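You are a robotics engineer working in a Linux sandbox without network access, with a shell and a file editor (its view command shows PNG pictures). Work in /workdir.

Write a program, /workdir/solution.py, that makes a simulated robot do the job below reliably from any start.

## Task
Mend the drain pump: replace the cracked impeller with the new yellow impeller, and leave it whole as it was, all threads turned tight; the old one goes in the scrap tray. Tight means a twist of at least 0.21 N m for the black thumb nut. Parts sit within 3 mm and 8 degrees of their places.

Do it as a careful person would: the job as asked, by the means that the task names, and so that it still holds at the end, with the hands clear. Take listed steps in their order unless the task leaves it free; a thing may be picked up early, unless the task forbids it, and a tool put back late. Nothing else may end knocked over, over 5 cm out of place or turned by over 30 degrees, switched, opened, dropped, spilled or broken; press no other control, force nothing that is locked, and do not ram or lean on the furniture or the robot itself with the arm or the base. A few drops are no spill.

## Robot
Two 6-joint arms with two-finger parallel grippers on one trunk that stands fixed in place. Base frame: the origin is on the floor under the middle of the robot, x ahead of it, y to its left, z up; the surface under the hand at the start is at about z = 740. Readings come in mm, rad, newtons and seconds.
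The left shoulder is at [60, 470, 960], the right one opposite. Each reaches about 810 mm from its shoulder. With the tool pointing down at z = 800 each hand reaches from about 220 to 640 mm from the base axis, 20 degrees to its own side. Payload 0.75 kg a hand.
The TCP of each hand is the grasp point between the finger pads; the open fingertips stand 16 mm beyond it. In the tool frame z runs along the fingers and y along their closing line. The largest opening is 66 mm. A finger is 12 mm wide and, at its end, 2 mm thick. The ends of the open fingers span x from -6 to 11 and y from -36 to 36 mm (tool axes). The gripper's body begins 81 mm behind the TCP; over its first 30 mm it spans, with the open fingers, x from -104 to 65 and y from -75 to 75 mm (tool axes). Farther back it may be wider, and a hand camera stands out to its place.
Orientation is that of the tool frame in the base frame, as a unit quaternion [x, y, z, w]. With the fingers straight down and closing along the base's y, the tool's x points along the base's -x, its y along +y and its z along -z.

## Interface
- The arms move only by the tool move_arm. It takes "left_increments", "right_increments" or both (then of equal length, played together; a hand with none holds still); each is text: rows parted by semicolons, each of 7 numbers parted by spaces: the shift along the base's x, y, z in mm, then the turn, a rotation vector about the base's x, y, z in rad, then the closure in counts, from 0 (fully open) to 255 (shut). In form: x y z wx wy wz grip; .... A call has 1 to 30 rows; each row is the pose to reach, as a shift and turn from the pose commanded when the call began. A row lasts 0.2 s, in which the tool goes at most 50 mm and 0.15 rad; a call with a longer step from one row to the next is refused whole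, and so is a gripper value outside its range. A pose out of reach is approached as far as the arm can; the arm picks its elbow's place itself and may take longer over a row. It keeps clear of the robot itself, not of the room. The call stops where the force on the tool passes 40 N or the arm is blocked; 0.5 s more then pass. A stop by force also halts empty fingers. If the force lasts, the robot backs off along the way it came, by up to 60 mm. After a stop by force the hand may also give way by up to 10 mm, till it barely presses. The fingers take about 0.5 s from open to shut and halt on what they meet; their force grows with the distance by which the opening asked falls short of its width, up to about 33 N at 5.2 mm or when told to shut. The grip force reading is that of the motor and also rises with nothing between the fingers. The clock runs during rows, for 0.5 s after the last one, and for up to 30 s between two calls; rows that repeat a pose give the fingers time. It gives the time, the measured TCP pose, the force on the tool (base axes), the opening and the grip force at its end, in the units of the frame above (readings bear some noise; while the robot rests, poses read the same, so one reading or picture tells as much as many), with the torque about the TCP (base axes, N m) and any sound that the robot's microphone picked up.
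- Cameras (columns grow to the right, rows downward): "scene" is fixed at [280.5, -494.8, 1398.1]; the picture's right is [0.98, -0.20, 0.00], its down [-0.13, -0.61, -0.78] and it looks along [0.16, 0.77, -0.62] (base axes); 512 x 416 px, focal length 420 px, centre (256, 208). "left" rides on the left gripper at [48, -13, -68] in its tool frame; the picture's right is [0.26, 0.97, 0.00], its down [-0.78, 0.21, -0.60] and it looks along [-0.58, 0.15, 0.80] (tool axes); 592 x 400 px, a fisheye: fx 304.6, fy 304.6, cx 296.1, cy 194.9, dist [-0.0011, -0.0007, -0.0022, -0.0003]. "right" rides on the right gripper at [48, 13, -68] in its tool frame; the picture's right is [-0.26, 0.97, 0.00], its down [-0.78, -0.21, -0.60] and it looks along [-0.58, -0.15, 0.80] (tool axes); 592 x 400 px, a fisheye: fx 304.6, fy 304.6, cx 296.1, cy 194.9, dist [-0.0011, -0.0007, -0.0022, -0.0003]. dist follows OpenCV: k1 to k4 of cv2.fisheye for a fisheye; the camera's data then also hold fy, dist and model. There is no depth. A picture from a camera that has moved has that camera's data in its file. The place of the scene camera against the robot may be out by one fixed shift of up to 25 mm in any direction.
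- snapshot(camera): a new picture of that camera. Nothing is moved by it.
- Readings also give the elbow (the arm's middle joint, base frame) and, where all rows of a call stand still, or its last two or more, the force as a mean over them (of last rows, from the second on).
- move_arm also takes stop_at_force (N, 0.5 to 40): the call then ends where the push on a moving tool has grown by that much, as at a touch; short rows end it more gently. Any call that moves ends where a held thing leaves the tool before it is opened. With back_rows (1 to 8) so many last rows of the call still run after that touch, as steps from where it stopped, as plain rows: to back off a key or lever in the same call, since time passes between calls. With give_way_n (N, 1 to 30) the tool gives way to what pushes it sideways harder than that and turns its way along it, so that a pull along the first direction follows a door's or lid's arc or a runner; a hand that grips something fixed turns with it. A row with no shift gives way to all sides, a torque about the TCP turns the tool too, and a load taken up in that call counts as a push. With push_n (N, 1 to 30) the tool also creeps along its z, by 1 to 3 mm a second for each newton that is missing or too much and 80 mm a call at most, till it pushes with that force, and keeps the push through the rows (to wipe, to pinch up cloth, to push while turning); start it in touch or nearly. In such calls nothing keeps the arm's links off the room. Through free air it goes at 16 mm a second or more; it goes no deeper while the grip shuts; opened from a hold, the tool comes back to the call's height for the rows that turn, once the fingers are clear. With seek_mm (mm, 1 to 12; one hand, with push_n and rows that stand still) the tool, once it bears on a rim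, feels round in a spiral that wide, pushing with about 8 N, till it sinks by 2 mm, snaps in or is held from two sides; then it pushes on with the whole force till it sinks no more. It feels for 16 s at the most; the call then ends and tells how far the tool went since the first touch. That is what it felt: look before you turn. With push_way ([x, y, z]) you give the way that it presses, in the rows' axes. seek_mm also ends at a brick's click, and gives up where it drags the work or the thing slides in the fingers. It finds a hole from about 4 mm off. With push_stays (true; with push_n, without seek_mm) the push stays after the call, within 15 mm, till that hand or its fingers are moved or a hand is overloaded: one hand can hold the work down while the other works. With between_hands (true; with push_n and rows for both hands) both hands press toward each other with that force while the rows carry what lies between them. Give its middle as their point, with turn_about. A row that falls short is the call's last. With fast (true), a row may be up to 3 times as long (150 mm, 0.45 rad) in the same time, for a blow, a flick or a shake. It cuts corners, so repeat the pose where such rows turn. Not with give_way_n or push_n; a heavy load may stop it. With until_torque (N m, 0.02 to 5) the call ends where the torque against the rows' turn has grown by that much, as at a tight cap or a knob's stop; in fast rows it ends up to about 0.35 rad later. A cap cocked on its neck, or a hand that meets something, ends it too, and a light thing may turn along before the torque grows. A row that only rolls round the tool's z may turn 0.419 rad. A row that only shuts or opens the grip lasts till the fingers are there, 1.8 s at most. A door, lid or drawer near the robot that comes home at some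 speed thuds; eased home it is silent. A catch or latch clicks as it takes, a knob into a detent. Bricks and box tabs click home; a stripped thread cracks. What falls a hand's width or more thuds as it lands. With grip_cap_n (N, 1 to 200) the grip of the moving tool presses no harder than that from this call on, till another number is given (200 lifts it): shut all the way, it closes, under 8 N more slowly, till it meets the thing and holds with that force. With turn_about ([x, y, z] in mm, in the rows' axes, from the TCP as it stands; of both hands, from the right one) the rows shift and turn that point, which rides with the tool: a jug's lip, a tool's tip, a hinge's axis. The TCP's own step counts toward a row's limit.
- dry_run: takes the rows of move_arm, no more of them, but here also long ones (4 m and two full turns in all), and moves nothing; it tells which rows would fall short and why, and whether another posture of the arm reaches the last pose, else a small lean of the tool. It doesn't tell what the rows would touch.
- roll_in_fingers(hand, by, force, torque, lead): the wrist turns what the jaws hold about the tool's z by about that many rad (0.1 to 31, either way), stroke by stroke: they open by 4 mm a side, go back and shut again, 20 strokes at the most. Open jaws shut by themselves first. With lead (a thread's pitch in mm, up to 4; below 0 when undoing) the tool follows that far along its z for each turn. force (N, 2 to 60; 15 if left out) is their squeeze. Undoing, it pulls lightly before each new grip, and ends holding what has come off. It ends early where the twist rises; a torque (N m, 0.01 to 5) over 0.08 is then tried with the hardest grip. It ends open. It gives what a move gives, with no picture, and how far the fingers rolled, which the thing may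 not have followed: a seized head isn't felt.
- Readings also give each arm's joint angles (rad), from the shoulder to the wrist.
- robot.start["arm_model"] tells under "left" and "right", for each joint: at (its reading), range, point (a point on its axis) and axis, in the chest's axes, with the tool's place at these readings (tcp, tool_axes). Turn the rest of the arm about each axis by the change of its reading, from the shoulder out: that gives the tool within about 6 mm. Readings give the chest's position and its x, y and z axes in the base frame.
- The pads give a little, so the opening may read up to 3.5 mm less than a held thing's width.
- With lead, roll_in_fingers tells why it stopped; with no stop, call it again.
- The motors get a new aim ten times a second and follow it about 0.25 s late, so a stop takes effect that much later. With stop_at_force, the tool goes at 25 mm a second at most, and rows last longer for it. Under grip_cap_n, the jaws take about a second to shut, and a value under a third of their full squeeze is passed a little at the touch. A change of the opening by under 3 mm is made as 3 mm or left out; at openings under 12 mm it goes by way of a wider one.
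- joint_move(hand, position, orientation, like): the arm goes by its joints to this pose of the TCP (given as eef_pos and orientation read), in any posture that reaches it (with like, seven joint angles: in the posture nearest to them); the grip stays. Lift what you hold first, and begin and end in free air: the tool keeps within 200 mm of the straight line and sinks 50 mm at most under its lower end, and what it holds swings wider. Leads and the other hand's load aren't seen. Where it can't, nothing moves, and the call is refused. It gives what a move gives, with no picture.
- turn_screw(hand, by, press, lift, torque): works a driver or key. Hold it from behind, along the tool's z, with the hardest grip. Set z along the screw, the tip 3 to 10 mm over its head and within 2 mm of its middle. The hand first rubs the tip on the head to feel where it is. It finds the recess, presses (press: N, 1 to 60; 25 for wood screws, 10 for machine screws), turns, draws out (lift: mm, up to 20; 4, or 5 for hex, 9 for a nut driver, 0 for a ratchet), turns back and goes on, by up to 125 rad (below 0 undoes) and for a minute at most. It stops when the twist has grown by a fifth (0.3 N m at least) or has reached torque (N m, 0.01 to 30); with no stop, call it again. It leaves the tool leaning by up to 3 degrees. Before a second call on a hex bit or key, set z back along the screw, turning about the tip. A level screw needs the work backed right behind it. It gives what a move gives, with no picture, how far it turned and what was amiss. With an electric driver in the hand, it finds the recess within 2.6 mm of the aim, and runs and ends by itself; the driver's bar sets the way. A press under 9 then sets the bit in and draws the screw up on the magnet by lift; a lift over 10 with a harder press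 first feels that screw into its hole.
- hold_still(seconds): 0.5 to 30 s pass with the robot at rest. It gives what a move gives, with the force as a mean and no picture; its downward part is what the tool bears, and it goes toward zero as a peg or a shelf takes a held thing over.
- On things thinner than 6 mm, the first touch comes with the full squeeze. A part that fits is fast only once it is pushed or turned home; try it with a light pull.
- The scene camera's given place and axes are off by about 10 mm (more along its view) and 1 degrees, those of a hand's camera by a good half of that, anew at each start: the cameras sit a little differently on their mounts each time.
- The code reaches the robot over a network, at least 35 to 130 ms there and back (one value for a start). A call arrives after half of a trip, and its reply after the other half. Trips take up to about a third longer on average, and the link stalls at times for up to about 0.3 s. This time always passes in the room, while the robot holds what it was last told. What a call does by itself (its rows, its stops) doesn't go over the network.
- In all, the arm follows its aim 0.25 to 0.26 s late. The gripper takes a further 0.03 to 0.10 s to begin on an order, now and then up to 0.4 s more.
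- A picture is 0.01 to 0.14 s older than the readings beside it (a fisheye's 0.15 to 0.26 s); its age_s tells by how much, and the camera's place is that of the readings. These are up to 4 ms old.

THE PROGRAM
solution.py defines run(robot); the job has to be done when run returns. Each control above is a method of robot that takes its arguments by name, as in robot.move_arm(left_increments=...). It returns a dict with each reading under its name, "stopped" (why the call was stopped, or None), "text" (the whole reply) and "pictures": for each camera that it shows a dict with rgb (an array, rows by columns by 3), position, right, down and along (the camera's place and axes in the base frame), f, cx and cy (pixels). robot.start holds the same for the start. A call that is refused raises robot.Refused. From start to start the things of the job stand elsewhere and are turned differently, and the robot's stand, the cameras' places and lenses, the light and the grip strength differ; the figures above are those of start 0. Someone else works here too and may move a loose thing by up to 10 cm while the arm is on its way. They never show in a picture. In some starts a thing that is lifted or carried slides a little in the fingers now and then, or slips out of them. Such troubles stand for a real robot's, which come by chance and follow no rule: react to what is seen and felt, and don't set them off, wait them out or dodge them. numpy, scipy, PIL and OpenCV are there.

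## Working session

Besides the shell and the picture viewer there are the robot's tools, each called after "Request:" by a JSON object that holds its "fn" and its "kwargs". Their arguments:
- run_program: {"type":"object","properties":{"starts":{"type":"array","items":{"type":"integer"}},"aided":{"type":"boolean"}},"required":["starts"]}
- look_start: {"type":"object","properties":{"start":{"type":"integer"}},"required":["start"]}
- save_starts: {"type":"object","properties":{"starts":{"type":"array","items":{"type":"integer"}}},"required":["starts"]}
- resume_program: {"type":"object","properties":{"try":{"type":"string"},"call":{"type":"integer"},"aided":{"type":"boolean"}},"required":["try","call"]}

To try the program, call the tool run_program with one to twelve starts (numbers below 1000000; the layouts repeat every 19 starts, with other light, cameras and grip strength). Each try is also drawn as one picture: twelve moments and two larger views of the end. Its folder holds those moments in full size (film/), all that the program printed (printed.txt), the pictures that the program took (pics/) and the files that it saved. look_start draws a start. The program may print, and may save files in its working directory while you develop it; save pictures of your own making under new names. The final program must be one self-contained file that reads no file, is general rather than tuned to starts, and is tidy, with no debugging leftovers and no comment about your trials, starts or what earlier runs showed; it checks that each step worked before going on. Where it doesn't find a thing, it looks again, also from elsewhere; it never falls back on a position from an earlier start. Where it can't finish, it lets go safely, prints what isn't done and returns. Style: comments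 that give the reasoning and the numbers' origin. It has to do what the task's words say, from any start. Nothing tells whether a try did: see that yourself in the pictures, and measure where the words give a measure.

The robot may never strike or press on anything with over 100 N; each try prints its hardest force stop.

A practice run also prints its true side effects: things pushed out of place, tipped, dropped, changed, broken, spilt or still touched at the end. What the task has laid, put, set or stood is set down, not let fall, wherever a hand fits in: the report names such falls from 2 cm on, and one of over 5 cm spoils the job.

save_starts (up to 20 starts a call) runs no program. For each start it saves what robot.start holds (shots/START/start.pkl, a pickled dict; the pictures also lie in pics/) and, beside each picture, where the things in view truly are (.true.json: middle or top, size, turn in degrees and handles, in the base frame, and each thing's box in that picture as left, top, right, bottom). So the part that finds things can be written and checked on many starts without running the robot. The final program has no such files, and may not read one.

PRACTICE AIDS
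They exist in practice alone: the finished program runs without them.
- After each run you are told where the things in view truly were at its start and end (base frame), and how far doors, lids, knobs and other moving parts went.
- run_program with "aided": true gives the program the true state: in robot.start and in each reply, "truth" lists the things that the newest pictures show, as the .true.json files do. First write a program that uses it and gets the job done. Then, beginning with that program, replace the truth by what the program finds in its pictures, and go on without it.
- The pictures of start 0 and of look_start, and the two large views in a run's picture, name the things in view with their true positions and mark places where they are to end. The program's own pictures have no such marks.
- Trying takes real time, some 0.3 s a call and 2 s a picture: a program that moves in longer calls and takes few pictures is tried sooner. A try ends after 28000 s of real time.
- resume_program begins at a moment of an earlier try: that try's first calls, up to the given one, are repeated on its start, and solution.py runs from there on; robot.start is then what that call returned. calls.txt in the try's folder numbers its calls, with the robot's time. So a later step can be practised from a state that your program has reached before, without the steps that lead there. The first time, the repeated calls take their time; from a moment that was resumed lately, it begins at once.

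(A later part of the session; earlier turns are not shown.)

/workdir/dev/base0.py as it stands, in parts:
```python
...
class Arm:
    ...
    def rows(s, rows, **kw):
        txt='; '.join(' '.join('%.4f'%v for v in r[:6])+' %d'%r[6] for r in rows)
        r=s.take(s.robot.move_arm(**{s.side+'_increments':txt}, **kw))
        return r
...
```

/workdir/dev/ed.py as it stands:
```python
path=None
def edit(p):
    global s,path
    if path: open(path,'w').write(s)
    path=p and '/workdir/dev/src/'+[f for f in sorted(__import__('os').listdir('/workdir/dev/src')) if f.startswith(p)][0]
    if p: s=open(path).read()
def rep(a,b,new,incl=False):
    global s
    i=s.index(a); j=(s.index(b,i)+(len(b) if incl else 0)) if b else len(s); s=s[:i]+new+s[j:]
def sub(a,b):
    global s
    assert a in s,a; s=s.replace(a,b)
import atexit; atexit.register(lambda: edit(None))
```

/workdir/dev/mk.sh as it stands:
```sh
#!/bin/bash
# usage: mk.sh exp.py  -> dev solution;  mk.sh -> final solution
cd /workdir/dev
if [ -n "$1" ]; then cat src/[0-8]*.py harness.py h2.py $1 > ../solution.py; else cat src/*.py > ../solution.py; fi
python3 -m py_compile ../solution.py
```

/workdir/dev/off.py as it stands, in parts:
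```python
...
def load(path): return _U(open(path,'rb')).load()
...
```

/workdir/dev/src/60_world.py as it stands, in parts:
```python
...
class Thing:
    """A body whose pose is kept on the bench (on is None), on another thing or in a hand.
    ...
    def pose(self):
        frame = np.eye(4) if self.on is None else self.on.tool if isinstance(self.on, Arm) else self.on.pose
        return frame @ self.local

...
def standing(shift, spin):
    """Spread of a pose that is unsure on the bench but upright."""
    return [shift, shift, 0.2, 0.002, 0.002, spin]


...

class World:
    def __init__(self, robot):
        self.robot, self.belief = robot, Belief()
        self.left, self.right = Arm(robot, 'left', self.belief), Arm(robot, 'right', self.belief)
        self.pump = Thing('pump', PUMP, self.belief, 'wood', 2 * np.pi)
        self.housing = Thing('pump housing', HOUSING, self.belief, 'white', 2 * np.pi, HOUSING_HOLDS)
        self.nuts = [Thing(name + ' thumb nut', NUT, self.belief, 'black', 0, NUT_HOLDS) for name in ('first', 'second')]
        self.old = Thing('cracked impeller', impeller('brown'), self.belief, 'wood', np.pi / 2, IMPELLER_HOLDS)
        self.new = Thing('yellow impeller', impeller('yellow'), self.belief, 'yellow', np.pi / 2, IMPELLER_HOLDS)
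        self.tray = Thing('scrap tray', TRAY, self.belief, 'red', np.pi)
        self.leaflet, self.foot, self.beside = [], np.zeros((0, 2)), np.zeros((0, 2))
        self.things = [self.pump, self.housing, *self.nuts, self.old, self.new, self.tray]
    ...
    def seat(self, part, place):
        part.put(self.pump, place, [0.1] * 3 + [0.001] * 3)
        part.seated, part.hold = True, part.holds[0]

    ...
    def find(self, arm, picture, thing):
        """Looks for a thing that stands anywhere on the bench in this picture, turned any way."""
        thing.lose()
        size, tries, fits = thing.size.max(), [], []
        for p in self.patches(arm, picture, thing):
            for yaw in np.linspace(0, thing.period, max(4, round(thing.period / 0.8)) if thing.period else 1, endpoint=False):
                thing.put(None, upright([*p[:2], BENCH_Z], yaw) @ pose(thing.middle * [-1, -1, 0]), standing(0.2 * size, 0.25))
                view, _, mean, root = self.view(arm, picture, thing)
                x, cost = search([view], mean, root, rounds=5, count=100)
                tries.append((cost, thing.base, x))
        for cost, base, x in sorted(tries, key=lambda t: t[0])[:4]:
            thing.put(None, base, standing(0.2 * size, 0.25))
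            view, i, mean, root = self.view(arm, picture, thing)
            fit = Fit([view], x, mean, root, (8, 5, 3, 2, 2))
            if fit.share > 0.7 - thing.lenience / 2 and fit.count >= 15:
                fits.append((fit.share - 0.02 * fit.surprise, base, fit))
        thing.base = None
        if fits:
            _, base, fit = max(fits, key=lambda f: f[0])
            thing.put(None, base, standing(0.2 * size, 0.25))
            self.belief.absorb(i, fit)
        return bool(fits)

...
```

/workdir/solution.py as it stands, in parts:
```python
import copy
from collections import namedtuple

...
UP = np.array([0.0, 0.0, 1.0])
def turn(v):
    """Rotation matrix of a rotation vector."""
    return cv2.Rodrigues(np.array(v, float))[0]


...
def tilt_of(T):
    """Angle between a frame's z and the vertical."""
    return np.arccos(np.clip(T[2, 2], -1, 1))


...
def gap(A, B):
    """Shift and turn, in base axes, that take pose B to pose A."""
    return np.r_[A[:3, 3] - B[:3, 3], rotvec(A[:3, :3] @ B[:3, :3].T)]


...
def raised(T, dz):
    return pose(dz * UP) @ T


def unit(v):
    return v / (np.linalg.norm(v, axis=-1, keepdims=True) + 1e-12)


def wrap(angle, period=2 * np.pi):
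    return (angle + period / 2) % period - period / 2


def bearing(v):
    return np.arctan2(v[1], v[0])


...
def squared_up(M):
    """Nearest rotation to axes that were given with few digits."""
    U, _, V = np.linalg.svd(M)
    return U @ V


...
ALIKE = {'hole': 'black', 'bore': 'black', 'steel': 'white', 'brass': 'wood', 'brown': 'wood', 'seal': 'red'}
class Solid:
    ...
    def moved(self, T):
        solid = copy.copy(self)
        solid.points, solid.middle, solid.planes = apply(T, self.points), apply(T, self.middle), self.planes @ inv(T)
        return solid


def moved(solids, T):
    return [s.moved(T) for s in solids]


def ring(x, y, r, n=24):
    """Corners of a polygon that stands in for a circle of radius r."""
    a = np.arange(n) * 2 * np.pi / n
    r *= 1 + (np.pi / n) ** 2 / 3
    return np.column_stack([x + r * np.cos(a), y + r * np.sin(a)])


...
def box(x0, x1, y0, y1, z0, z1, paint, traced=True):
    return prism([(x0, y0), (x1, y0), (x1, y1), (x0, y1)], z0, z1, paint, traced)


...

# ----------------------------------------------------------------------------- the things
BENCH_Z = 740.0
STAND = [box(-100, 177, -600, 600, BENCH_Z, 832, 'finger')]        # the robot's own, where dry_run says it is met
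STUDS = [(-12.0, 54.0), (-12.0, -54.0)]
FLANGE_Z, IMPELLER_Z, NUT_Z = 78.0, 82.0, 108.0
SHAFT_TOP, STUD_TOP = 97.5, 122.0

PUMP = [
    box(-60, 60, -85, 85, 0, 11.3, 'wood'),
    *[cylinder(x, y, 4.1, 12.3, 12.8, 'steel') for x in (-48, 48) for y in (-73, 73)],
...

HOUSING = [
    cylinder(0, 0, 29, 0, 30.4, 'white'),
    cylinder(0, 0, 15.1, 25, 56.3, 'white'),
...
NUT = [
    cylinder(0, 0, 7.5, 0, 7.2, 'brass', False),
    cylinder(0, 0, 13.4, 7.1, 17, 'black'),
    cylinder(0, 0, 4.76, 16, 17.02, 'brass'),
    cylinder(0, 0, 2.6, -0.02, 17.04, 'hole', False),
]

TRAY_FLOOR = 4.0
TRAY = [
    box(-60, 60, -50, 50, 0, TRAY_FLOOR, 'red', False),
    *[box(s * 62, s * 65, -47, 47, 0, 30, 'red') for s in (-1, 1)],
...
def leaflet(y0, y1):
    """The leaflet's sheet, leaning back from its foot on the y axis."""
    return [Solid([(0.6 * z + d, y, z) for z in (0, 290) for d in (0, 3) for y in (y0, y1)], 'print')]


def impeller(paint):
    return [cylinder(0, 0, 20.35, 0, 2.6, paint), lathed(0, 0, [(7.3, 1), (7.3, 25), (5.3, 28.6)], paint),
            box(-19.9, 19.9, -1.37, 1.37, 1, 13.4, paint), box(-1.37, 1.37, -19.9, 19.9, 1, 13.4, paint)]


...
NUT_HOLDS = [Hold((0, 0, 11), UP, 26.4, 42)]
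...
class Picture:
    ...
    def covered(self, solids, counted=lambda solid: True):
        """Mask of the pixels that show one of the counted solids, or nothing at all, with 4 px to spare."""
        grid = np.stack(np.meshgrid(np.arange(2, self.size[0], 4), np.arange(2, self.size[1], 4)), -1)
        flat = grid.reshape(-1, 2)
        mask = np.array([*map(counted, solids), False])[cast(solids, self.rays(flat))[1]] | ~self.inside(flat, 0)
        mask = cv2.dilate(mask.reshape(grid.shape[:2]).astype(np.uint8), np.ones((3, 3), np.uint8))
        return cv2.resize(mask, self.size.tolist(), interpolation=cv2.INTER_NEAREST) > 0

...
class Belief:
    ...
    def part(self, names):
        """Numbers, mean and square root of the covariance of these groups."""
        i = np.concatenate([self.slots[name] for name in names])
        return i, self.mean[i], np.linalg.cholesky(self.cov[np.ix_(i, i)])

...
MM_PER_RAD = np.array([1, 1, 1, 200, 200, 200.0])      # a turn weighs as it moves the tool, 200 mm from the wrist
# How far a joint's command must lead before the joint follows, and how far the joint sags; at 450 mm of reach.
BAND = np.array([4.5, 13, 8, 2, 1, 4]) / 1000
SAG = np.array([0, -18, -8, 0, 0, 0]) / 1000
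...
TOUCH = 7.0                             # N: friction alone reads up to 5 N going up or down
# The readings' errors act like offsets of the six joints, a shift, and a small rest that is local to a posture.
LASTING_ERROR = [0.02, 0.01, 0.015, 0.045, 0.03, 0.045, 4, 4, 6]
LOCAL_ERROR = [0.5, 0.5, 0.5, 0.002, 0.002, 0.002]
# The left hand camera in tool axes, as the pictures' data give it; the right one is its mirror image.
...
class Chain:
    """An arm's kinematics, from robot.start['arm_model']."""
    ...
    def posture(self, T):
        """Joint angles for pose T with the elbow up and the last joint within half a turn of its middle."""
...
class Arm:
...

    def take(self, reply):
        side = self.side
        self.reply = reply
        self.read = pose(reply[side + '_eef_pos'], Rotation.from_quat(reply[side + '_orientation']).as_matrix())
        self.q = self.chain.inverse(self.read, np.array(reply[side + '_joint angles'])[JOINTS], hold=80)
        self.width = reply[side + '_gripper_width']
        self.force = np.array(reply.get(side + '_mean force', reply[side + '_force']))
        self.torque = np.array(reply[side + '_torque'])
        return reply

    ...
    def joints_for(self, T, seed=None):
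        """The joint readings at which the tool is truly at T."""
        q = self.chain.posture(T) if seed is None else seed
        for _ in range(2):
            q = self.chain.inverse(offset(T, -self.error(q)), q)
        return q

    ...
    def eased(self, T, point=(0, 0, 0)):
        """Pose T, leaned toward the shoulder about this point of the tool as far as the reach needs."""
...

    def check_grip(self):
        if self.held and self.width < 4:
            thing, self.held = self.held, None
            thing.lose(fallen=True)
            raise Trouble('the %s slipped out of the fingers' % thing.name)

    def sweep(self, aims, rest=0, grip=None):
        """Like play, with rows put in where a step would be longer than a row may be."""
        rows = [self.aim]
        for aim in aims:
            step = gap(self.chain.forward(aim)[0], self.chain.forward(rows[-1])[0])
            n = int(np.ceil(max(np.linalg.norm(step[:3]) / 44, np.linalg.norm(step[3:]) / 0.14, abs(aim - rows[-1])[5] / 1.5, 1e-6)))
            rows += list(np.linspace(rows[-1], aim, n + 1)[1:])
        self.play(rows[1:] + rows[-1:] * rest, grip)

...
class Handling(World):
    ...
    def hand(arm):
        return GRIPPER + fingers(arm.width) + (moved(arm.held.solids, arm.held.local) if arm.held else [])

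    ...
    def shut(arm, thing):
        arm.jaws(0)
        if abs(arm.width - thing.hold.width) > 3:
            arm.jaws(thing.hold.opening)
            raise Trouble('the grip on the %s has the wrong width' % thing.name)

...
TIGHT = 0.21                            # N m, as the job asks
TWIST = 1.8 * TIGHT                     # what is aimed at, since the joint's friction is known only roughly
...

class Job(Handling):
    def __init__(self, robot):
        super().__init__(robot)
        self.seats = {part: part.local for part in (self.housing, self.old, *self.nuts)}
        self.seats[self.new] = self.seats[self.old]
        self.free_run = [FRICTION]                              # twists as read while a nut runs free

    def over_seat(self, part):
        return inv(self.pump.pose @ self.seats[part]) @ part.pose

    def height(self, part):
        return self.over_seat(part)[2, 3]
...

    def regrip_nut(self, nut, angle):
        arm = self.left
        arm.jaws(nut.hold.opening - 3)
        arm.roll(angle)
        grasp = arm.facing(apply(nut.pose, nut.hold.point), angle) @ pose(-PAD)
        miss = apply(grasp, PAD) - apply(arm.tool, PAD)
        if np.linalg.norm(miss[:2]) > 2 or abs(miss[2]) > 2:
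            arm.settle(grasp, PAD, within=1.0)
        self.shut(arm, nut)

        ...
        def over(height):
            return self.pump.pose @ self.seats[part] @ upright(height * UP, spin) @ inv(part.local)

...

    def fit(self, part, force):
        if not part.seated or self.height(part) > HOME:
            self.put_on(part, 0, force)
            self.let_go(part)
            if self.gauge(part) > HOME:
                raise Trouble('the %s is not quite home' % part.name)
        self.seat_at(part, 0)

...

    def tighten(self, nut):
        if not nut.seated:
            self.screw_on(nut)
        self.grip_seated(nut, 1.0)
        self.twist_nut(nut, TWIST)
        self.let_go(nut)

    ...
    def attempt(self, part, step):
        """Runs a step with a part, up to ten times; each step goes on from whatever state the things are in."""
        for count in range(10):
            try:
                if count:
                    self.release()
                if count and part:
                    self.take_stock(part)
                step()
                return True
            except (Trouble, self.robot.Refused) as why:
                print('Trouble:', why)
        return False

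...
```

```bash
cd /workdir/dev && cat src/70_handling.py
```

```text
# ----------------------------------------------------------------------------- fetching and putting down

SIDE = {'left': 1, 'right': -1}
PARKED = {'left': (320, 450, 980), 'right': (300, -380, 980)}
# Places, high over the leaflet's top, from which the hand cameras see all of the bench that is within reach.
LOOKOUTS = [('left', 430, 110), ('left', 270, 200), ('right', 330, -100), ('left', 330, 420), ('right', 250, -130),
            ('left', 500, 330), ('right', 470, -200), ('right', 330, -330), ('left', 250, 80), ('left', 520, 200),
            ('left', 400, 580)]
LOOKOUT_Z, OVERVIEW_Z = 1030.0, 900.0
MOST_LEAN = 0.9                         # rad from the vertical; with more the hand's body comes down on the bench


def squarely(part, local, slack=1.0):
    """Whether a part with this pose in the hand is held as a push straight down on the pump needs it."""
    flipped, pads = local @ pose(R=DOWN), apply(inv(local), PAD) - part.holds[0].point
    square = not part.period or abs(wrap(yaw_of(flipped), part.period)) < 0.25 * slack
    return square and tilt_of(flipped) < 0.09 * slack and abs(pads[2]) < 3.5 * slack and np.linalg.norm(pads[:2]) < 4 * slack


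class Handling(World):
    def __init__(self, robot):
        super().__init__(robot)
        self.arms = [self.left, self.right]
        self.active, self.bad_spots = None, []

    @staticmethod
    def hand(arm):
        return GRIPPER + fingers(arm.width) + (moved(arm.held.solids, arm.held.local) if arm.held else [])

    @staticmethod
    def room(solids, obstacles, enough):
        return min(clearance(solids, obstacles, enough), lowest(solids) - BENCH_Z)

    def cruise(self, arm, T):
        """Up, across and down to T, no higher than it takes to pass 18 mm over everything."""
        hand, obstacles, A = self.hand(arm), self.obstacles(), arm.tool
        low = max(A[2, 3], T[2, 3])
        for z in np.arange(low, max(low + 1, 1050), 15):
            up = arm.line(arm.eased(raised(A, z - A[2, 3])), near=True)
            across = arm.line(arm.eased(raised(T, z - T[2, 3])), start=up[-1])
            if all(self.room(moved(hand, arm.tool_at(q)), obstacles, 18) >= 18 for q in up[-1:] + across):
                break
        # A pose is repeated at each corner, since the arm trails its aim and would cut it.
        arm.follow(up + up[-1:] + across + across[-1:] + arm.line(arm.eased(T), 25, across[-1], near=True))

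    def park(self, arm):
        self.cruise(arm, pose(PARKED[arm.side], DOWN))

    def travel(self, arm, T):
        """Moves one hand to T, with the other one out of the way."""
        if self.active not in (None, arm):
            self.park(self.active)
        self.active = arm
        self.cruise(arm, T)

    def look_from(self, arm, T):
        """A picture from T, or from as near to it as is within easy reach and clear; an empty hand opens to see more."""
        hand, obstacles = self.hand(arm) + fingers(OPEN), self.obstacles()
        out = (T[:3, 3] - arm.chain.shoulder) * [1, 1, 0]
        T = pose(unit(out) * np.clip(np.linalg.norm(out), 220, 655) - out) @ T
        while T[2, 3] < LOOKOUT_Z and self.room(moved(hand, arm.eased(T)), obstacles, 20) < 20:
            T = raised(T, 15)
        self.travel(arm, T)
        if not arm.held and arm.grip:
            arm.jaws(OPEN)
        return self.look(arm)

    def look_at(self, arm, p, roll, height):
        """A picture in which p lies between the fingers, seen some 30 degrees from the vertical."""
        return self.look_from(arm, arm.facing(p, roll) @ pose([0.5 * height, 0, -height]))

    def wake(self):
        """Gets both arms ready: known commands, and cameras placed against the fingers over the plain bench."""
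        for arm in self.arms:
            arm.sync()
        for arm, places in ((self.right, ((300, -220), (360, -150), (270, -120))),
                            (self.left, ((320, 430), (290, 350), (380, 470)))):
            for xy in places:
                self.cruise(arm, pose([*xy, 960], DOWN))
                if arm.calibrate():
                    break
            else:
                raise Trouble('the %s camera does not see its fingers' % arm.side)
            self.park(arm)

    def lookouts(self):
        """Pictures of the bench from one place after the other, each with its arm."""
        for side, x, y in LOOKOUTS:
            arm = getattr(self, side)
            yield arm, self.look_from(arm, pose([x, y, LOOKOUT_Z], DOWN))

    def survey(self, wanted):
        """Looks over the bench till these things are found standing on it."""
        for arm, picture in self.lookouts():
            for thing in wanted:
                if not thing.known:
                    self.find(arm, picture, thing)
            if self.pump.known:
                self.trace_leaflet(arm, picture)
            if all(thing.known for thing in wanted):
                return True
        return False

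    def arm_for(self, xy, prefer=None):
        """The preferred arm if a place is within its reach, or else the nearer one."""
        if np.linalg.norm((prefer or self.left).chain.shoulder[:2] - xy) < 690:
            return prefer or self.left
        return min(self.arms, key=lambda arm: np.linalg.norm(arm.chain.shoulder[:2] - xy))

    def inspect(self, part, guess):
        """Views a place from three sides to find how a fallen part lies there."""
        arm, shots = self.arm_for(guess[:2]), []
        for roll in (-1.2, 0, 1.2):
            picture = self.look_at(arm, guess, roll, 55 + part.size.mean())
            if not roll:
                self.trace_leaflet(arm, picture)
            shots.append(self.shot(arm, picture, part))
        return self.identify(shots, part, guess)

    def seek(self, part):
        """Finds a fallen part: under where it was, or wherever its colour shows from above."""
        def views():
            if part.place is not None:
                arm = self.arm_for(part.xy)
                yield arm, self.look_from(arm, arm.facing(np.r_[part.xy, OVERVIEW_Z + 70]))
            yield from self.lookouts()

        part.lose(fallen=True)
        self.robot.hold_still(seconds=2)                        # it may still be rolling
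        tried = []
        for arm, picture in views():
            guesses = self.patches(arm, picture, part)
            if not tried and part.place is not None:
                guesses.append(np.r_[part.xy, min(part.place[2], BENCH_Z + FLANGE_Z)])
            for guess in guesses:
                if all(np.linalg.norm(guess - other) > 30 for other in tried):
                    if self.inspect(part, guess):
                        return
                    tried.append(guess)
        part.missed()
        raise Trouble('the %s is nowhere to be seen' % part.name)

    def locate(self, arm, thing):
        """Finds a loose thing anew, since it may have been moved: from above its last place, then from all round."""
        for shift, roll in (((-20, 0), 0), ((-60, 50), -0.8), ((-60, -50), 0.8)):
            if thing.known or not thing.fallen:
                picture = self.look_from(arm, arm.facing(np.r_[thing.xy + shift, OVERVIEW_Z + 50 * abs(roll)], roll))
                if self.refind(arm, picture, thing):
                    return
        if thing.fallen or not self.survey([thing]):
            if thing is self.tray:
                raise Trouble('the tray is nowhere to be seen')
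            self.seek(thing)

    @staticmethod
    def grasps(arm, thing, to_fit):
        """The ways to take a thing, each with its cost. The jaws shut across a hold's axis, about level.

        A lean about the closing line serves the reach, and takes up the tilt of a thing that has fallen over.
        """
        T, leans = thing.pose, np.r_[0, 0.02, 0.04, 0.06, np.arange(0.1, MOST_LEAN + 0.01, 0.05)]
        for hold in thing.holds if thing.fallen else thing.holds[:1]:
            p, axis = apply(T, hold.point), T[:3, :3] @ hold.axis
            level = T[:3, 1] if abs(axis[2]) > 0.98 else unit(np.cross(axis, UP))
            for angle in np.arange(24) * np.pi / 12:
                y = turn(angle * axis) @ level
                x = unit(np.cross(UP, y))
                roll = wrap(bearing(y) - bearing(arm.facing(p)[:3, 1]))
                for lean in np.r_[-leans, leans[1:]] if abs(y[2]) < 0.3 else ():
                    G = pose(p, np.column_stack([x, y, np.cross(x, y)]) @ turn([0, lean, 0])) @ pose(-PAD)
                    if arm.spare_reach(G) > 2:
                        local = inv(G) @ T
                        again = to_fit and not squarely(thing, local, 0.5)          # it would need a second grasp
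                        cost = 0.4 * abs(roll) + 6 * tilt_of(local @ pose(R=DOWN)) + 3 * abs(y[2]) + 2 * again
                        for lift in (0, 2, 4):
                            yield cost + 0.4 * lift + (hold is not thing.holds[0]), hold, raised(G, lift)

    def plan_grasp(self, arm, thing, to_fit):
        """Cost, hold and pose of the best grasp that is clear of everything, also on the way down to it."""
        obstacles, body, best = self.obstacles(but=[thing]), thing.body, (np.inf, None, None)
        for cost, hold, G in sorted(self.grasps(arm, thing, to_fit), key=lambda option: option[0]):
            if cost >= best[0]:
                break
            hand, tips = moved(GRIPPER, G), moved(fingers(hold.opening), G)
            # Nothing of the thing but its hold may meet the fingers, and they keep 2 mm from the bench.
            snug = min(lowest(tips) - BENCH_Z, clearance(moved(fingers(hold.width + 7), G), body, 2))
            room = min(12, lowest(hand) - BENCH_Z - 3)
            for z in (0, 12, 25):
                if snug > 0.8 and room > 1:
                    snug = min(snug, clearance(moved(tips + hand, pose(z * UP)), body, 2))
                    room = min(room, clearance(moved(tips + hand, pose(z * UP)), obstacles, 12))
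            cost += 0.4 * (12 - room) + 2 * (2 - snug)
            if snug > 0.8 and room > 1 and cost < best[0] and arm.reaches(G):
                best = cost, hold, G
        return best

    def grip(self, arm, thing, grasp):
        """From just above, goes down round a thing and shuts on it; grasp() gives the pose as it is then believed."""
        arm.go(raised(grasp(), 2), PAD, step=8)
        if arm.force[2] > TOUCH + 4:
            raise Trouble('a finger came down on something at the ' + thing.name)
        picture = self.look(arm)
        if not thing.seated:
            thing.doubt(0.7, 0.01)
            if not self.measure(arm, picture, thing, share=0.45, calm=5):
                raise Trouble('the %s is not between the fingers' % thing.name)
        arm.settle(grasp(), PAD, within=1.0)
        self.shut(arm, thing)

    @staticmethod
    def shut(arm, thing):
        arm.jaws(0)
        if abs(arm.width - thing.hold.width) > 3:
            arm.jaws(thing.hold.opening)
            raise Trouble('the grip on the %s has the wrong width' % thing.name)

    @staticmethod
    def attach(arm, thing):
        """From now on the thing rides in the hand; shutting has centred it between the pads."""
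        local = inv(arm.tool) @ thing.pose
        local[1, 3] -= apply(local, thing.hold.point)[1]
        thing.put(arm, local, [0.8, 0.4, 1.0, 0.012, 0.012, 0.03] if not thing.fallen else [1] * 3 + [0.05] * 3)
        arm.held, thing.lenience = thing, 0.0

    def pick(self, thing, to_fit=False, prefer=None):
        """Takes a loose thing with the arm that gets at it best."""
        self.locate(self.arm_for(thing.xy, prefer), thing)
        arm = None
        for _ in range(6):
            plans = [(*self.plan_grasp(a, thing, to_fit), a) for a in self.arms]
            _, hold, G, best = min(plans, key=lambda plan: plan[0] + 1.5 * (plan[3] is not (arm or prefer or self.left)))
            if G is None:
                raise Trouble('no hand gets at the ' + thing.name)
            miss = gap(best.eased(raised(G, 30)), best.tool)
            if arm is best and hold is thing.hold and np.linalg.norm(miss[:2]) < 8 and np.linalg.norm(miss[3:]) < 0.3:
                break
            arm, thing.hold = best, hold
            self.travel(arm, raised(G, 30))
            arm.jaws(hold.opening)
            if not self.refind(arm, self.look(arm), thing):     # someone may have moved it meanwhile
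                thing.missed()
                self.locate(arm, thing)
        else:
            raise Trouble('the views of the %s do not agree' % thing.name)
        relative = inv(thing.pose) @ G
        self.grip(arm, thing, lambda: thing.pose @ relative)
        on_pump = lowest(thing.body) > BENCH_Z + 40
        self.attach(arm, thing)
        if on_pump and not arm.slide(45, 25, PAD, chunk=8):     # it may hang on a stud
            raise Trouble('the %s is caught on the pump' % thing.name)
        arm.go(raised(arm.tool, 25), PAD)
        self.look(arm)

    def set_down_pose(self, arm, xy, floor):
        """The tool's pose that sets the held thing down there as nearly upright as the hand can lean and reach, or None."""
        thing, p, options = arm.held, np.r_[xy, floor], []
        reaching = [(extra, turn(extra * unit(np.cross(p - arm.chain.shoulder, UP)))) for extra in np.arange(0, 0.7, 0.04)]
        for roll in np.r_[np.clip(arm.q[5], -2.8, 2.8), np.arange(-2.8, 2.9, 0.4)]:
            R = arm.facing(p, roll)[:3, :3]
            tilt, axis = tilt_of(R @ thing.local[:3, :3]), unit(np.cross(R @ thing.local[:3, 2], UP))
            for lean in np.arange(min(tilt, MOST_LEAN), min(tilt, 0.55) - 0.01, -0.05):
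                options += [(6 * (tilt - lean + extra) + 0.3 * abs(roll - arm.q[5]), pose(R=out @ turn(lean * axis) @ R))
                            for extra, out in reaching]
        load = np.vstack([apply(thing.local, thing.points)] + [s.points for s in fingers(arm.width)])
        obstacles = [s for s in self.obstacles() if s.points[:, 2].max() > floor + 2]
        for _, G in sorted(options, key=lambda option: option[0]):
            G[:3, 3] = p - np.r_[apply(G @ thing.local, thing.middle)[:2], apply(G, load)[:, 2].min()]
            if arm.spare_reach(G) > 2:
                hand, tips = moved(GRIPPER, G), moved(fingers(thing.hold.opening + 4), G)
                if lowest(hand) > floor + 12 and clearance(hand + tips, obstacles, 8) >= 8 and arm.reaches(G):
                    return G
        return None

    def free_spot(self, arm, users, avoid):
        """A roomy place on the bench that these arms reach; the strip that both reach is kept for handing over."""
        bodies = [t.body for t in self.placed() if t.on is None] + [self.leaflet] * bool(self.leaflet)
        outlines = [cv2.convexHull(np.vstack([s.points[:, :2] for s in body]).astype(np.float32)) for body in bodies]
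        radius, options = np.linalg.norm(arm.held.points[:, :2], axis=1).max(), []
        for xy in np.mgrid[280:600:15, -300:600:15].reshape(2, -1).T.astype(float):
            reach = [np.linalg.norm(xy - user.chain.shoulder[:2]) for user in users]
            if 270 < min(reach) and max(reach) < 590 and all(np.linalg.norm(xy - p) > 60 for p in avoid):
                room = min([-cv2.pointPolygonTest(o, tuple(xy), True) for o in outlines] + [999]) - radius
                in_the_way = max(0, 200 - SIDE[arm.side] * xy[1]) if len(set(users)) == 1 else 0
                cost = 0.1 * np.linalg.norm(xy - arm.held.xy) + 0.3 * in_the_way + 0.5 * max(0, max(reach) - 550)
                if room > 15:
                    options.append((cost - min(room, 75), xy))
        for _, xy in sorted(options, key=lambda option: option[0]):
            if self.set_down_pose(arm, xy, BENCH_Z) is not None:
                return xy
        raise Trouble('no free place for the ' + arm.held.name)

    def clutter(self, arm, picture, xy):
        """The share of the bench within 45 mm of a place on which the picture shows something unknown."""
        disc = np.array([(*(xy + r * p), BENCH_Z) for r in range(5, 50, 5) for p in ring(0, 0, 1.0)])
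        uv = picture.project(apply(inv(arm.tool @ arm.eye), disc))
        u, v = uv[picture.inside(uv, 1)].round().astype(int).T
        seen = self.unexplained(arm, picture)[v, u]
        return (seen & ~picture.painted('bench')[v, u]).sum() / max(seen.sum(), 60)

    def hover(self, arm, xy, floor, height):
        """Brings the held thing over a place, turned as it is to be set down."""
        G = self.set_down_pose(arm, xy, floor)
        if G is None:
            raise Trouble('there is no room to set down the ' + arm.held.name)
        miss = gap(G, arm.tool)
        if np.linalg.norm(miss[:2]) < 15 and np.linalg.norm(miss[3:]) < 0.2:
            arm.go(raised(G, height), PAD)
        else:
            self.travel(arm, raised(G, height))

    def lower(self, arm, floor):
        """Lowers the held thing till the surface at this height bears it, lets go and draws the hand up."""
        thing = arm.held

        def height():
            return lowest(moved(self.hand(arm), arm.tool)) - floor

        arm.go(raised(arm.tool, 7 - height()), PAD, step=8)
        if arm.slide(-height() - 10, TOUCH, PAD, chunk=4):
            thing.fallen = True                                 # it has given way in the fingers
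        elif height() > (15 if thing.fallen else 7):
            raise Trouble('the %s comes down on something' % thing.name)
        arm.relax()
        arm.held, T = None, thing.pose
        if thing.fallen or tilt_of(T) > 0.15:
            thing.lose(fallen=True)
        else:
            thing.put(None, upright([*T[:2, 3], floor], yaw_of(T)), standing(2, 0.05))
        arm.jaws(thing.hold.opening + 4)
        arm.go(raised(arm.tool, 40), PAD, step=12)

    def put_down(self, arm, users):
        """Sets the held thing on a free place of the bench that also looks bare, or on the barest of five."""
        tried = {}
        while len(tried) < 5 and min(tried.values(), default=1) > 0.07:
            xy = self.free_spot(arm, users, [*tried, *self.bad_spots])
            self.hover(arm, xy, BENCH_Z, 45)
            tried[tuple(xy)] = self.clutter(arm, self.look(arm), xy)
        xy = np.array(min(tried, key=tried.get))
        self.hover(arm, xy, BENCH_Z, 20)
        self.bad_spots.append(xy)                               # unless it comes down well
        self.lower(arm, BENCH_Z)
        self.bad_spots.pop()

    def stow(self, part):
        """Sees to it that a loose part stands upright on the bench; each round turns a fallen one by up to 100 degrees."""
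        for _ in range(12):
            if part.on in self.arms:
                self.put_down(part.on, [self.left, part.on])
            elif not part.known:
                self.locate(self.arm_for(part.xy), part)
            elif part.fallen:
                self.pick(part)
            else:
                return
        raise Trouble('the %s does not stay upright' % part.name)

    def squarely_held(self, part):
        return part.on is self.left and not part.fallen and squarely(part, part.local)

    def fetch(self, part):
        """Gets a loose part squarely into the left hand."""
        for _ in range(7):
            if self.squarely_held(part):
                return
            if part.on in self.arms:
                self.put_down(part.on, [self.left, part.on])
            self.pick(part, to_fit=True)
        raise Trouble('the %s does not sit squarely in the hand' % part.name)
```

```bash
cd /workdir/dev && awk 'length>120{print FILENAME":"FNR":"length": "$0}' src/*.py | sed 's/^src\///' ; python3 - <<'EOF'
import pickle,glob,numpy as np
from scipy.spatial.transform import Rotation as R
out=[]
for f in sorted(glob.glob('/workdir/shots/*/start.pkl')):
    s=pickle.load(open(f,'rb')); p=s['pictures']['left']; Q=R.from_quat(s['left_orientation']).as_matrix()
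    out.append(np.r_[Q.T@(np.array(p['position'])-s['left_eef_pos']),Q.T@p['along'],Q.T@p['right']])
out=np.array(out); np.set_printoptions(precision=3,suppress=True); print(len(out),out.mean(0),np.ptp(out,axis=0))
EOF
python3 -m pyflakes --version; python3 -m pycodestyle --version
```

```text
30_models.py:64:125:     bulge = [(x, y - slope * (z + 52), z) for y, slope in ((7.2, 0.107), (26.5, 0.3)) for x, z in ring(20.3, -50.4, 8.5, 16)]
30_models.py:84:122: # A round place to hold a part by: the point between the pads, its axis, the width read in the grip and the opening on the
50_arm.py:16:129: MOUNT = pose([48.8, -11.9, -67.4], squared_up([[0.2563, -0.7758, -0.5765], [0.9666, 0.2059, 0.1527], [0.0002, -0.5964, 0.8027]]))
50_arm.py:44:121:         self.lowest = np.arctan2(upper[2], upper @ np.cross(self.axes[1], UP)) - (self.range[1, 1] - self.zero[1]) + 0.02
50_arm.py:63:130:             step = np.linalg.solve(J.T @ J + np.eye(6) * (9 + hold ** 2), J.T @ (gap(T, F) * MM_PER_RAD) + hold ** 2 * (seed - q))
50_arm.py:77:129:         q[0] = self.zero[0] + self.axes[0, 2] * wrap(bearing(T[:3, 3] - self.shoulder) - bearing(self.points[4] - self.shoulder))
50_arm.py:91:130:         self.chain = Chain(start['arm_model'][side], pose(start['chest position'], squared_up(np.transpose(start['chest axes']))))
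50_arm.py:182:123:         aims[:, 4] = np.minimum(aims[:, 4], self.chain.range[4, 1] - 0.04)     # lifting a leaning hand bends the wrist far
50_arm.py:211:133:             n = int(np.ceil(max(np.linalg.norm(step[:3]) / 44, np.linalg.norm(step[3:]) / 0.14, abs(aim - rows[-1])[5] / 1.5, 1e-6)))
50_arm.py:254:125:         """Corrects till this point of the tool is in its place; the wrist, with the least friction, does the finest part."""
50_arm.py:286:125:                 here, q = (self.joints_for(self.eased(raised(start, sense * d), point), self.q) for d in (gone, gone + step))
50_arm.py:310:128:         """Opens or shuts the jaws to this width. The big joints go to the middle of their bands, or a jolt would start them."""
60_world.py:76:121:         self.nuts = [Thing(name + ' thumb nut', NUT, self.belief, 'black', 0, NUT_HOLDS) for name in ('first', 'second')]
60_world.py:144:123:             for sigma in ([0.3, 0.1, 0.4, 0.002, 0.003, 0.005], [2, 0.3, 3, 0.005, 0.01, 0.2], [2, 2, 2, 0.12, 0.12, 0.1]):
60_world.py:159:123:         """A thing's colour is stray where neither a finger, the leaflet nor something of a like colour accounts for it."""
60_world.py:162:123:         hidden = picture.covered(others + blind, lambda s: ALIKE.get(s.paint, s.paint) in (thing.paint, 'finger', 'print'))
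60_world.py:197:126:             for yaw in np.linspace(0, thing.period, max(4, round(thing.period / 0.8)) if thing.period else 1, endpoint=False):
60_world.py:198:127:                 thing.put(None, upright([*p[:2], BENCH_Z], yaw) @ pose(thing.middle * [-1, -1, 0]), standing(0.2 * size, 0.25))
60_world.py:291:121:         # The sheet is 430 mm wide. What has not been seen of it may lie to either side, up to where bench shows instead.
60_world.py:297:136:         self.leaflet = moved(leaflet(y[y < low].max(initial=min(low, high - 430)), y[y > high].min(initial=max(high, low + 430))), line)
70_handling.py:17:125:     return square and tilt_of(flipped) < 0.09 * slack and abs(pads[2]) < 3.5 * slack and np.linalg.norm(pads[:2]) < 4 * slack
70_handling.py:57:121:         """A picture from T, or from as near to it as is within easy reach and clear; an empty hand opens to see more."""
70_handling.py:231:121:             _, hold, G, best = min(plans, key=lambda plan: plan[0] + 1.5 * (plan[3] is not (arm or prefer or self.left)))
70_handling.py:255:124:         """The tool's pose that sets the held thing down there as nearly upright as the hand can lean and reach, or None."""
70_handling.py:257:123:         reaching = [(extra, turn(extra * unit(np.cross(p - arm.chain.shoulder, UP)))) for extra in np.arange(0, 0.7, 0.04)]
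70_handling.py:262:121:                 options += [(6 * (tilt - lean + extra) + 0.3 * abs(roll - arm.q[5]), pose(R=out @ turn(lean * axis) @ R))
70_handling.py:346:123:         """Sees to it that a loose part stands upright on the bench; each round turns a fallen one by up to 100 degrees."""
80_job.py:134:128:         """Takes the cracked impeller to the tray; if that lies beyond one arm's reach, the other takes it over on the bench."""
80_job.py:160:122:         """Sets a part over its shaft or studs and pushes it down to this height over its seat; the fingers stay on it."""
80_job.py:219:123:                 # Where the pads slip before the twist is reached, it will do that the nut has often borne more than TIGHT.
80_job.py:228:124:         """Runs a nut down till it is snug. Tightened now, it would lose twist when the other one draws the housing down."""
80_job.py:267:123:         """After trouble: finds a part that has fallen, maybe on to its shaft or studs, and sees how high it sits there."""
19 [ 48.761 -11.918 -67.355  -0.577   0.153   0.802   0.257   0.967   0.   ] [0.658 0.879 0.733 0.004 0.004 0.003 0.003 0.001 0.004]
python3.13: No module named pyflakes
python3.13: No module named pycodestyle
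```

```bash
cd /workdir/dev && cp -r src src_before_tidy && cat > p4.py <<'EOF'
exec(open('ed.py').read())
edit('10')
sub("import copy\n",'''"""Mends the drain pump: nuts and housing off, cracked impeller to the tray, yellow one on, housing and nuts back.

The arms' readings are off by millimetres and degrees, more than a nut's play on its stud. So each thing is a small model
of convex solids whose outline is fitted to the hand cameras' pictures, and one Gaussian belief holds the things' poses
together with the readings' errors. The left hand works on the pump; the right one helps where the left does not reach.
Each step checks its result by sight or feel and raises Trouble if it is wrong; it is then taken up again from there.
"""
import copy
''')
edit('20')
edit('30')
sub('''# ----------------------------------------------------------------------------- the things
BENCH_Z = 740.0
''','''# ----------------------------------------------------------------------------- the things
# The sizes are measured: each shape was laid over the hand cameras' pictures from several sides till its outline fitted.
# A thing's origin is the middle of its underside. The housing and the impellers have theirs on the shaft's axis.

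BENCH_Z = 740.0                         # as the robot's description gives it
''')
sub("STAND = [box(-100, 177, -600, 600, BENCH_Z, 832, 'finger')]        # the robot's own, where dry_run says it is met",
    "STAND = [box(-100, 177, -600, 600, BENCH_Z, 832, 'finger')]        # the robot's own, as far as dry_run keeps off it")
sub("FLANGE_Z, IMPELLER_Z, NUT_Z = 78.0, 82.0, 108.0\n","FLANGE_Z, IMPELLER_Z, NUT_Z = 78.0, 82.0, 108.0                    # the seats of housing, impeller and nuts\n")
sub("PUMP = [\n","# Board and its screws, motor and its cheeks, flange, studs, seal, boss and shaft.\nPUMP = [\n")
sub("HOUSING = [\n","# Bowl, inlet with its bore, outlet, and the two ears for the studs with their ribs.\nHOUSING = [\n")
sub("NUT = [\n","# Collar, knurled head, and the brass insert with its hole.\nNUT = [\n")
sub("TRAY = [\n","# Floor, walls and rounded corners.\nTRAY = [\n")
sub("TRAY_FLOOR = 4.0\n# Floor, walls and rounded corners.\n","# Floor, walls and rounded corners.\nTRAY_FLOOR = 4.0\n")
sub("def impeller(paint):\n",'def impeller(paint):\n    """Disc, hub and four vanes."""\n')
sub("""    bulge = [(x, y - slope * (z + 52), z) for y, slope in ((7.2, 0.107), (26.5, 0.3)) for x, z in ring(20.3, -50.4, 8.5, 16)]
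""","""    bulge = [(x, y - slope * (z + 52), z) for y, slope in ((7.2, 0.107), (26.5, 0.3))
             for x, z in ring(20.3, -50.4, 8.5, 16)]
""")
sub("""# A round place to hold a part by: the point between the pads, its axis, the width read in the grip and the opening on the
# way in. A part is fitted by its first hold; the others serve when it has fallen over.""",
"""# A round place to hold a part by: the point between the pads, its axis, the width read in the grip and the opening on
# the way in. A part is fitted by its first hold; the others serve when it has fallen over.""")
edit('50')
sub("""# How far a joint's command must lead before the joint follows, and how far the joint sags; at 450 mm of reach.
""","""# How far a joint's command must lead before the joint follows, and how far the joint sags, at 450 mm of reach. These and
# the stiffness are measured as command less reading; the sag is only a first guess, which each long move corrects.
""")
sub("""# The readings' errors act like offsets of the six joints, a shift, and a small rest that is local to a posture.
""","""# The readings' errors act like offsets of the six joints, a shift, and a small rest that is local to a posture.
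# Their spreads add up to the "some millimetres and 2 to 6 degrees" of the robot's description.
""")
sub("""MOUNT = pose([48.8, -11.9, -67.4], squared_up([[0.2563, -0.7758, -0.5765], [0.9666, 0.2059, 0.1527], [0.0002, -0.5964, 0.8027]]))""",
"""MOUNT = pose([48.8, -11.9, -67.4],
             squared_up([[0.2563, -0.7758, -0.5765], [0.9666, 0.2059, 0.1527], [0.0002, -0.5964, 0.8027]]))""")
sub("""        self.lowest = np.arctan2(upper[2], upper @ np.cross(self.axes[1], UP)) - (self.range[1, 1] - self.zero[1]) + 0.02""",
"""        elevation = np.arctan2(upper[2], upper @ np.cross(self.axes[1], UP))
        self.lowest = elevation - (self.range[1, 1] - self.zero[1]) + 0.02""")
sub("""            step = np.linalg.solve(J.T @ J + np.eye(6) * (9 + hold ** 2), J.T @ (gap(T, F) * MM_PER_RAD) + hold ** 2 * (seed - q))""",
"""            pull = J.T @ (gap(T, F) * MM_PER_RAD) + hold ** 2 * (seed - q)
            step = np.linalg.solve(J.T @ J + np.eye(6) * (9 + hold ** 2), pull)""")
sub("""        q[0] = self.zero[0] + self.axes[0, 2] * wrap(bearing(T[:3, 3] - self.shoulder) - bearing(self.points[4] - self.shoulder))""",
"""        swing = wrap(bearing(T[:3, 3] - self.shoulder) - bearing(self.points[4] - self.shoulder))
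        q[0] = self.zero[0] + self.axes[0, 2] * swing""")
sub("""        self.chain = Chain(start['arm_model'][side], pose(start['chest position'], squared_up(np.transpose(start['chest axes']))))""",
"""        chest = pose(start['chest position'], squared_up(np.transpose(start['chest axes'])))
        self.chain = Chain(start['arm_model'][side], chest)""")
sub("""        aims[:, 4] = np.minimum(aims[:, 4], self.chain.range[4, 1] - 0.04)     # lifting a leaning hand bends the wrist far""",
"""        # Lifting a leaning hand bends the wrist far; it is kept short of its end.
        aims[:, 4] = np.minimum(aims[:, 4], self.chain.range[4, 1] - 0.04)""")
sub("""            n = int(np.ceil(max(np.linalg.norm(step[:3]) / 44, np.linalg.norm(step[3:]) / 0.14, abs(aim - rows[-1])[5] / 1.5, 1e-6)))""",
"""            n = int(np.ceil(max(np.linalg.norm(step[:3]) / 44, np.linalg.norm(step[3:]) / 0.14,
                                abs(aim - rows[-1])[5] / 1.5, 1e-6)))""")
sub("Like play, with rows put in where a step would be longer than a row may be.","Like play, with rows put in where a step would come near the 50 mm or 0.15 rad that a row may have.")
sub("Corrects till this point of the tool is in its place; the wrist, with the least friction, does the finest part.",
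    "Corrects till this point of the tool is in place; the wrist has the least friction and does the last bit.")
sub("""                here, q = (self.joints_for(self.eased(raised(start, sense * d), point), self.q) for d in (gone, gone + step))""",
"""                here, q = (self.joints_for(self.eased(raised(start, sense * d), point), self.q)
                           for d in (gone, gone + step))""")
sub('''        """Opens or shuts the jaws to this width. The big joints go to the middle of their bands, or a jolt would start them."""
''','''        """Opens or shuts the jaws to this width."""
        # The big joints go to the middle of their friction bands, or a jolt would start them.
''')
sub('''    def take(self, reply):
''','''    def take(self, reply):
        """Notes a reply's readings. The joint angles come with few digits; the pose supplies the rest."""
''')
sub('''    def check_grip(self):
''','''    def check_grip(self):
        """Jaws that have shut further than any part is thick have lost it."""
''')
edit('60')
sub("""        self.nuts = [Thing(name + ' thumb nut', NUT, self.belief, 'black', 0, NUT_HOLDS) for name in ('first', 'second')]""",
"""        self.nuts = [Thing(name + ' nut', NUT, self.belief, 'black', 0, NUT_HOLDS) for name in ('first', 'second')]""")
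sub("""            for sigma in ([0.3, 0.1, 0.4, 0.002, 0.003, 0.005], [2, 0.3, 3, 0.005, 0.01, 0.2], [2, 2, 2, 0.12, 0.12, 0.1]):""",
"""            for sigma in ([0.3, 0.1, 0.4, 0.002, 0.003, 0.005], [2, 0.3, 3, 0.005, 0.01, 0.2],
                          [2, 2, 2, 0.12, 0.12, 0.1]):""")
sub("A thing's colour is stray where neither a finger, the leaflet nor something of a like colour accounts for it.",
    "A thing's colour is stray where no finger, leaflet or other thing of a like colour accounts for it.")
sub("""        hidden = picture.covered(others + blind, lambda s: ALIKE.get(s.paint, s.paint) in (thing.paint, 'finger', 'print'))""",
"""        confusing = (thing.paint, 'finger', 'print')
        hidden = picture.covered(others + blind, lambda s: ALIKE.get(s.paint, s.paint) in confusing)""")
sub("""        size, tries, fits = thing.size.max(), [], []
""","""        spread, tries, fits = standing(0.2 * thing.size.max(), 0.25), [], []
        turns = max(4, round(thing.period / 0.8)) if thing.period else 1
""")
sub("np.linspace(0, thing.period, max(4, round(thing.period / 0.8)) if thing.period else 1, endpoint=False)","np.linspace(0, thing.period, turns, endpoint=False)")
sub("standing(0.2 * size, 0.25))","spread)")
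sub("        # The sheet is 430 mm wide. What has not been seen of it may lie to either side, up to where bench shows instead.",
    "        # The sheet measures 430 mm. What has not been seen of it may lie to either side, up to where bench shows.")
sub("""        self.leaflet = moved(leaflet(y[y < low].max(initial=min(low, high - 430)), y[y > high].min(initial=max(high, low + 430))), line)""",
"""        ends = y[y < low].max(initial=min(low, high - 430)), y[y > high].min(initial=max(high, low + 430))
        self.leaflet = moved(leaflet(*ends), line)""")
sub("""class World:
""",'''class World:
    """The things and the arms as they are believed to stand, and the ways to see where they are."""

''')
edit('70')
sub("""    return square and tilt_of(flipped) < 0.09 * slack and abs(pads[2]) < 3.5 * slack and np.linalg.norm(pads[:2]) < 4 * slack""",
"""    centred = abs(pads[2]) < 3.5 * slack and np.linalg.norm(pads[:2]) < 4 * slack
    return square and centred and tilt_of(flipped) < 0.09 * slack""")
sub("A picture from T, or from as near to it as is within easy reach and clear; an empty hand opens to see more.",
    "A picture from T, or as near to it as is clear and within easy reach; an empty hand opens to see more.")
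sub("""            _, hold, G, best = min(plans, key=lambda plan: plan[0] + 1.5 * (plan[3] is not (arm or prefer or self.left)))""",
"""            favourite = arm or prefer or self.left
            _, hold, G, best = min(plans, key=lambda plan: plan[0] + 1.5 * (plan[3] is not favourite))""")
sub("The tool's pose that sets the held thing down there as nearly upright as the hand can lean and reach, or None.",
    "The tool's pose that sets the held thing down there as upright as the hand can lean and reach, or None.")
sub("""        reaching = [(extra, turn(extra * unit(np.cross(p - arm.chain.shoulder, UP)))) for extra in np.arange(0, 0.7, 0.04)]""",
"""        across = unit(np.cross(p - arm.chain.shoulder, UP))
        reaching = [(extra, turn(extra * across)) for extra in np.arange(0, 0.7, 0.04)]""")
sub("""                options += [(6 * (tilt - lean + extra) + 0.3 * abs(roll - arm.q[5]), pose(R=out @ turn(lean * axis) @ R))
                            for extra, out in reaching]""",
"""                cost = 6 * (tilt - lean) + 0.3 * abs(roll - arm.q[5])
                options += [(cost + 6 * extra, pose(R=out @ turn(lean * axis) @ R)) for extra, out in reaching]""")
sub("Sees to it that a loose part stands upright on the bench; each round turns a fallen one by up to 100 degrees.",
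    "Gets a loose part to stand upright on the bench; each round turns a fallen one by up to 100 degrees.")
sub("""class Handling(World):
""",'''class Handling(World):
    """Moves one hand at a time over the bench, to look, to pick things up and to set them down."""

''')
sub("""    def hand(arm):
""",'''    def hand(arm):
        """The hand's solids, with what it holds, in tool axes."""
''')
sub("""    def shut(arm, thing):
""",'''    def shut(arm, thing):
        """The pads give by up to 3 mm, so a width that differs by more is not the hold's."""
''')
edit('80')
sub("Takes the cracked impeller to the tray; if that lies beyond one arm's reach, the other takes it over on the bench.",
    "Lays the cracked impeller in the tray; if one arm does not reach that, the other takes over on the bench.")
sub("Sets a part over its shaft or studs and pushes it down to this height over its seat; the fingers stay on it.",
    "Sets a part on its shaft or studs and pushes it down to this height over its seat, keeping hold of it.")
sub("# Where the pads slip before the twist is reached, it will do that the nut has often borne more than TIGHT.",
    "# The pads may slip short of the wanted twist; a nut that has often withstood more than TIGHT will do.")
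sub("Runs a nut down till it is snug. Tightened now, it would lose twist when the other one draws the housing down.",
    "Runs a nut down till it is snug. If tight now, it would slacken as the other one draws the housing down.")
sub("After trouble: finds a part that has fallen, maybe on to its shaft or studs, and sees how high it sits there.",
    "After trouble: finds a fallen part, which may be on its shaft or studs, and sees how high it sits there.")
sub("except (Trouble, self.robot.Refused) as why:\n","except Exception as why:                            # whatever it was, the hands must end empty and clear\n")
sub("""class Job(Handling):
""",'''class Job(Handling):
    """The steps of the repair. Parts go on and off along the pump's axis, in the left hand."""

''')
sub("""    def over_seat(self, part):
""",'''    def over_seat(self, part):
        """A part's pose as seen from its seat."""
''')
sub("""    def regrip_nut(self, nut, angle):
""",'''    def regrip_nut(self, nut, angle):
        """Opens, rolls the last joint back to this angle and grips again, centred on the stud."""
''')
sub("""    def fit(self, part, force):
""",'''    def fit(self, part, force):
        """Pushes the impeller or the housing home and looks whether it is."""
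''')
sub("""    def tighten(self, nut):
""",'''    def tighten(self, nut):
        """Twists a nut up to TWIST; one that is as tight already does not turn, so this is also the check."""
''')
EOF
python3 p4.py && ./mk.sh && awk 'length>120{print FILENAME":"FNR":"length": "$0}' src/*.py; grep -n "size" src/60_world.py | sed -n 1,12p; python3 - <<'EOF'
import ast,re,collections
src=open('/workdir/solution.py').read(); t=ast.parse(src)
names=collections.Counter(re.findall(r'[A-Za-z_]\w*',re.sub(r'""".*?"""|#[^\n]*','',src,flags=re.S)))
for n in ast.walk(t):
    if isinstance(n,(ast.FunctionDef,ast.ClassDef)) and names[n.name]<2: print('unused def',n.name)
    if isinstance(n,ast.Name) and isinstance(n.ctx,ast.Store) and names[n.id]<2: print('unused name',n.id)
    if isinstance(n,ast.Attribute) and isinstance(n.ctx,ast.Store) and names[n.attr]<2: print('unused attr',n.attr)
    if isinstance(n,ast.FunctionDef):
        loads={x.id for x in ast.walk(n) if isinstance(x,ast.Name) and isinstance(x.ctx,ast.Load)}
        for x in ast.walk(n):
            if isinstance(x,ast.Name) and isinstance(x.ctx,ast.Store) and x.id not in loads and x.id!='_': print('unused local',n.name,x.id)
        for a in n.args.args:
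            if a.arg not in loads: print('unused arg',n.name,a.arg)
print(len(src.splitlines()), re.findall(r'\n\n\n\n+',src).__len__())
EOF
```

```text
src/10_math.py:3:121: The arms' readings are off by millimetres and degrees, more than a nut's play on its stud. So each thing is a small model
src/30_models.py:2:121: # The sizes are measured: each shape was laid over the hand cameras' pictures from several sides till its outline fitted.
src/50_arm.py:6:121: # How far a joint's command must lead before the joint follows, and how far the joint sags, at 450 mm of reach. These and
18:        self.size = np.ptp(self.points, axis=0)
177:        """Places of the patches of a thing's colour that are about its size and have bench around them."""
178:        size, free = thing.size, self.unexplained(arm, picture, but=[thing])
181:        mask = cv2.morphologyEx(mask, cv2.MORPH_CLOSE, np.ones((3 + int(size.max() / 8),) * 2))
185:            p = self.ground(arm, picture, middles[k], size[2] / 3)
187:            filled = stats[k, cv2.CC_STAT_AREA] * scale ** 2 / (size[0] * size[1])
191:                share = around.mean() if around.size else 0.4 * thing.fallen        # it may have fallen on the pump
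199:        spread, tries, fits = standing(0.2 * thing.size.max(), 0.25), [], []
236:            blur = 0.3 * thing.size.mean() * s.picture.f[0] / np.linalg.norm(apply(s.to_camera, guess))
253:        root = np.diag([0.1 * thing.size.mean()] * 3 + [0.2] * 3 + [0.8] * 3 * len(shots))
unused def run
unused def __getitem__
1943 0
```

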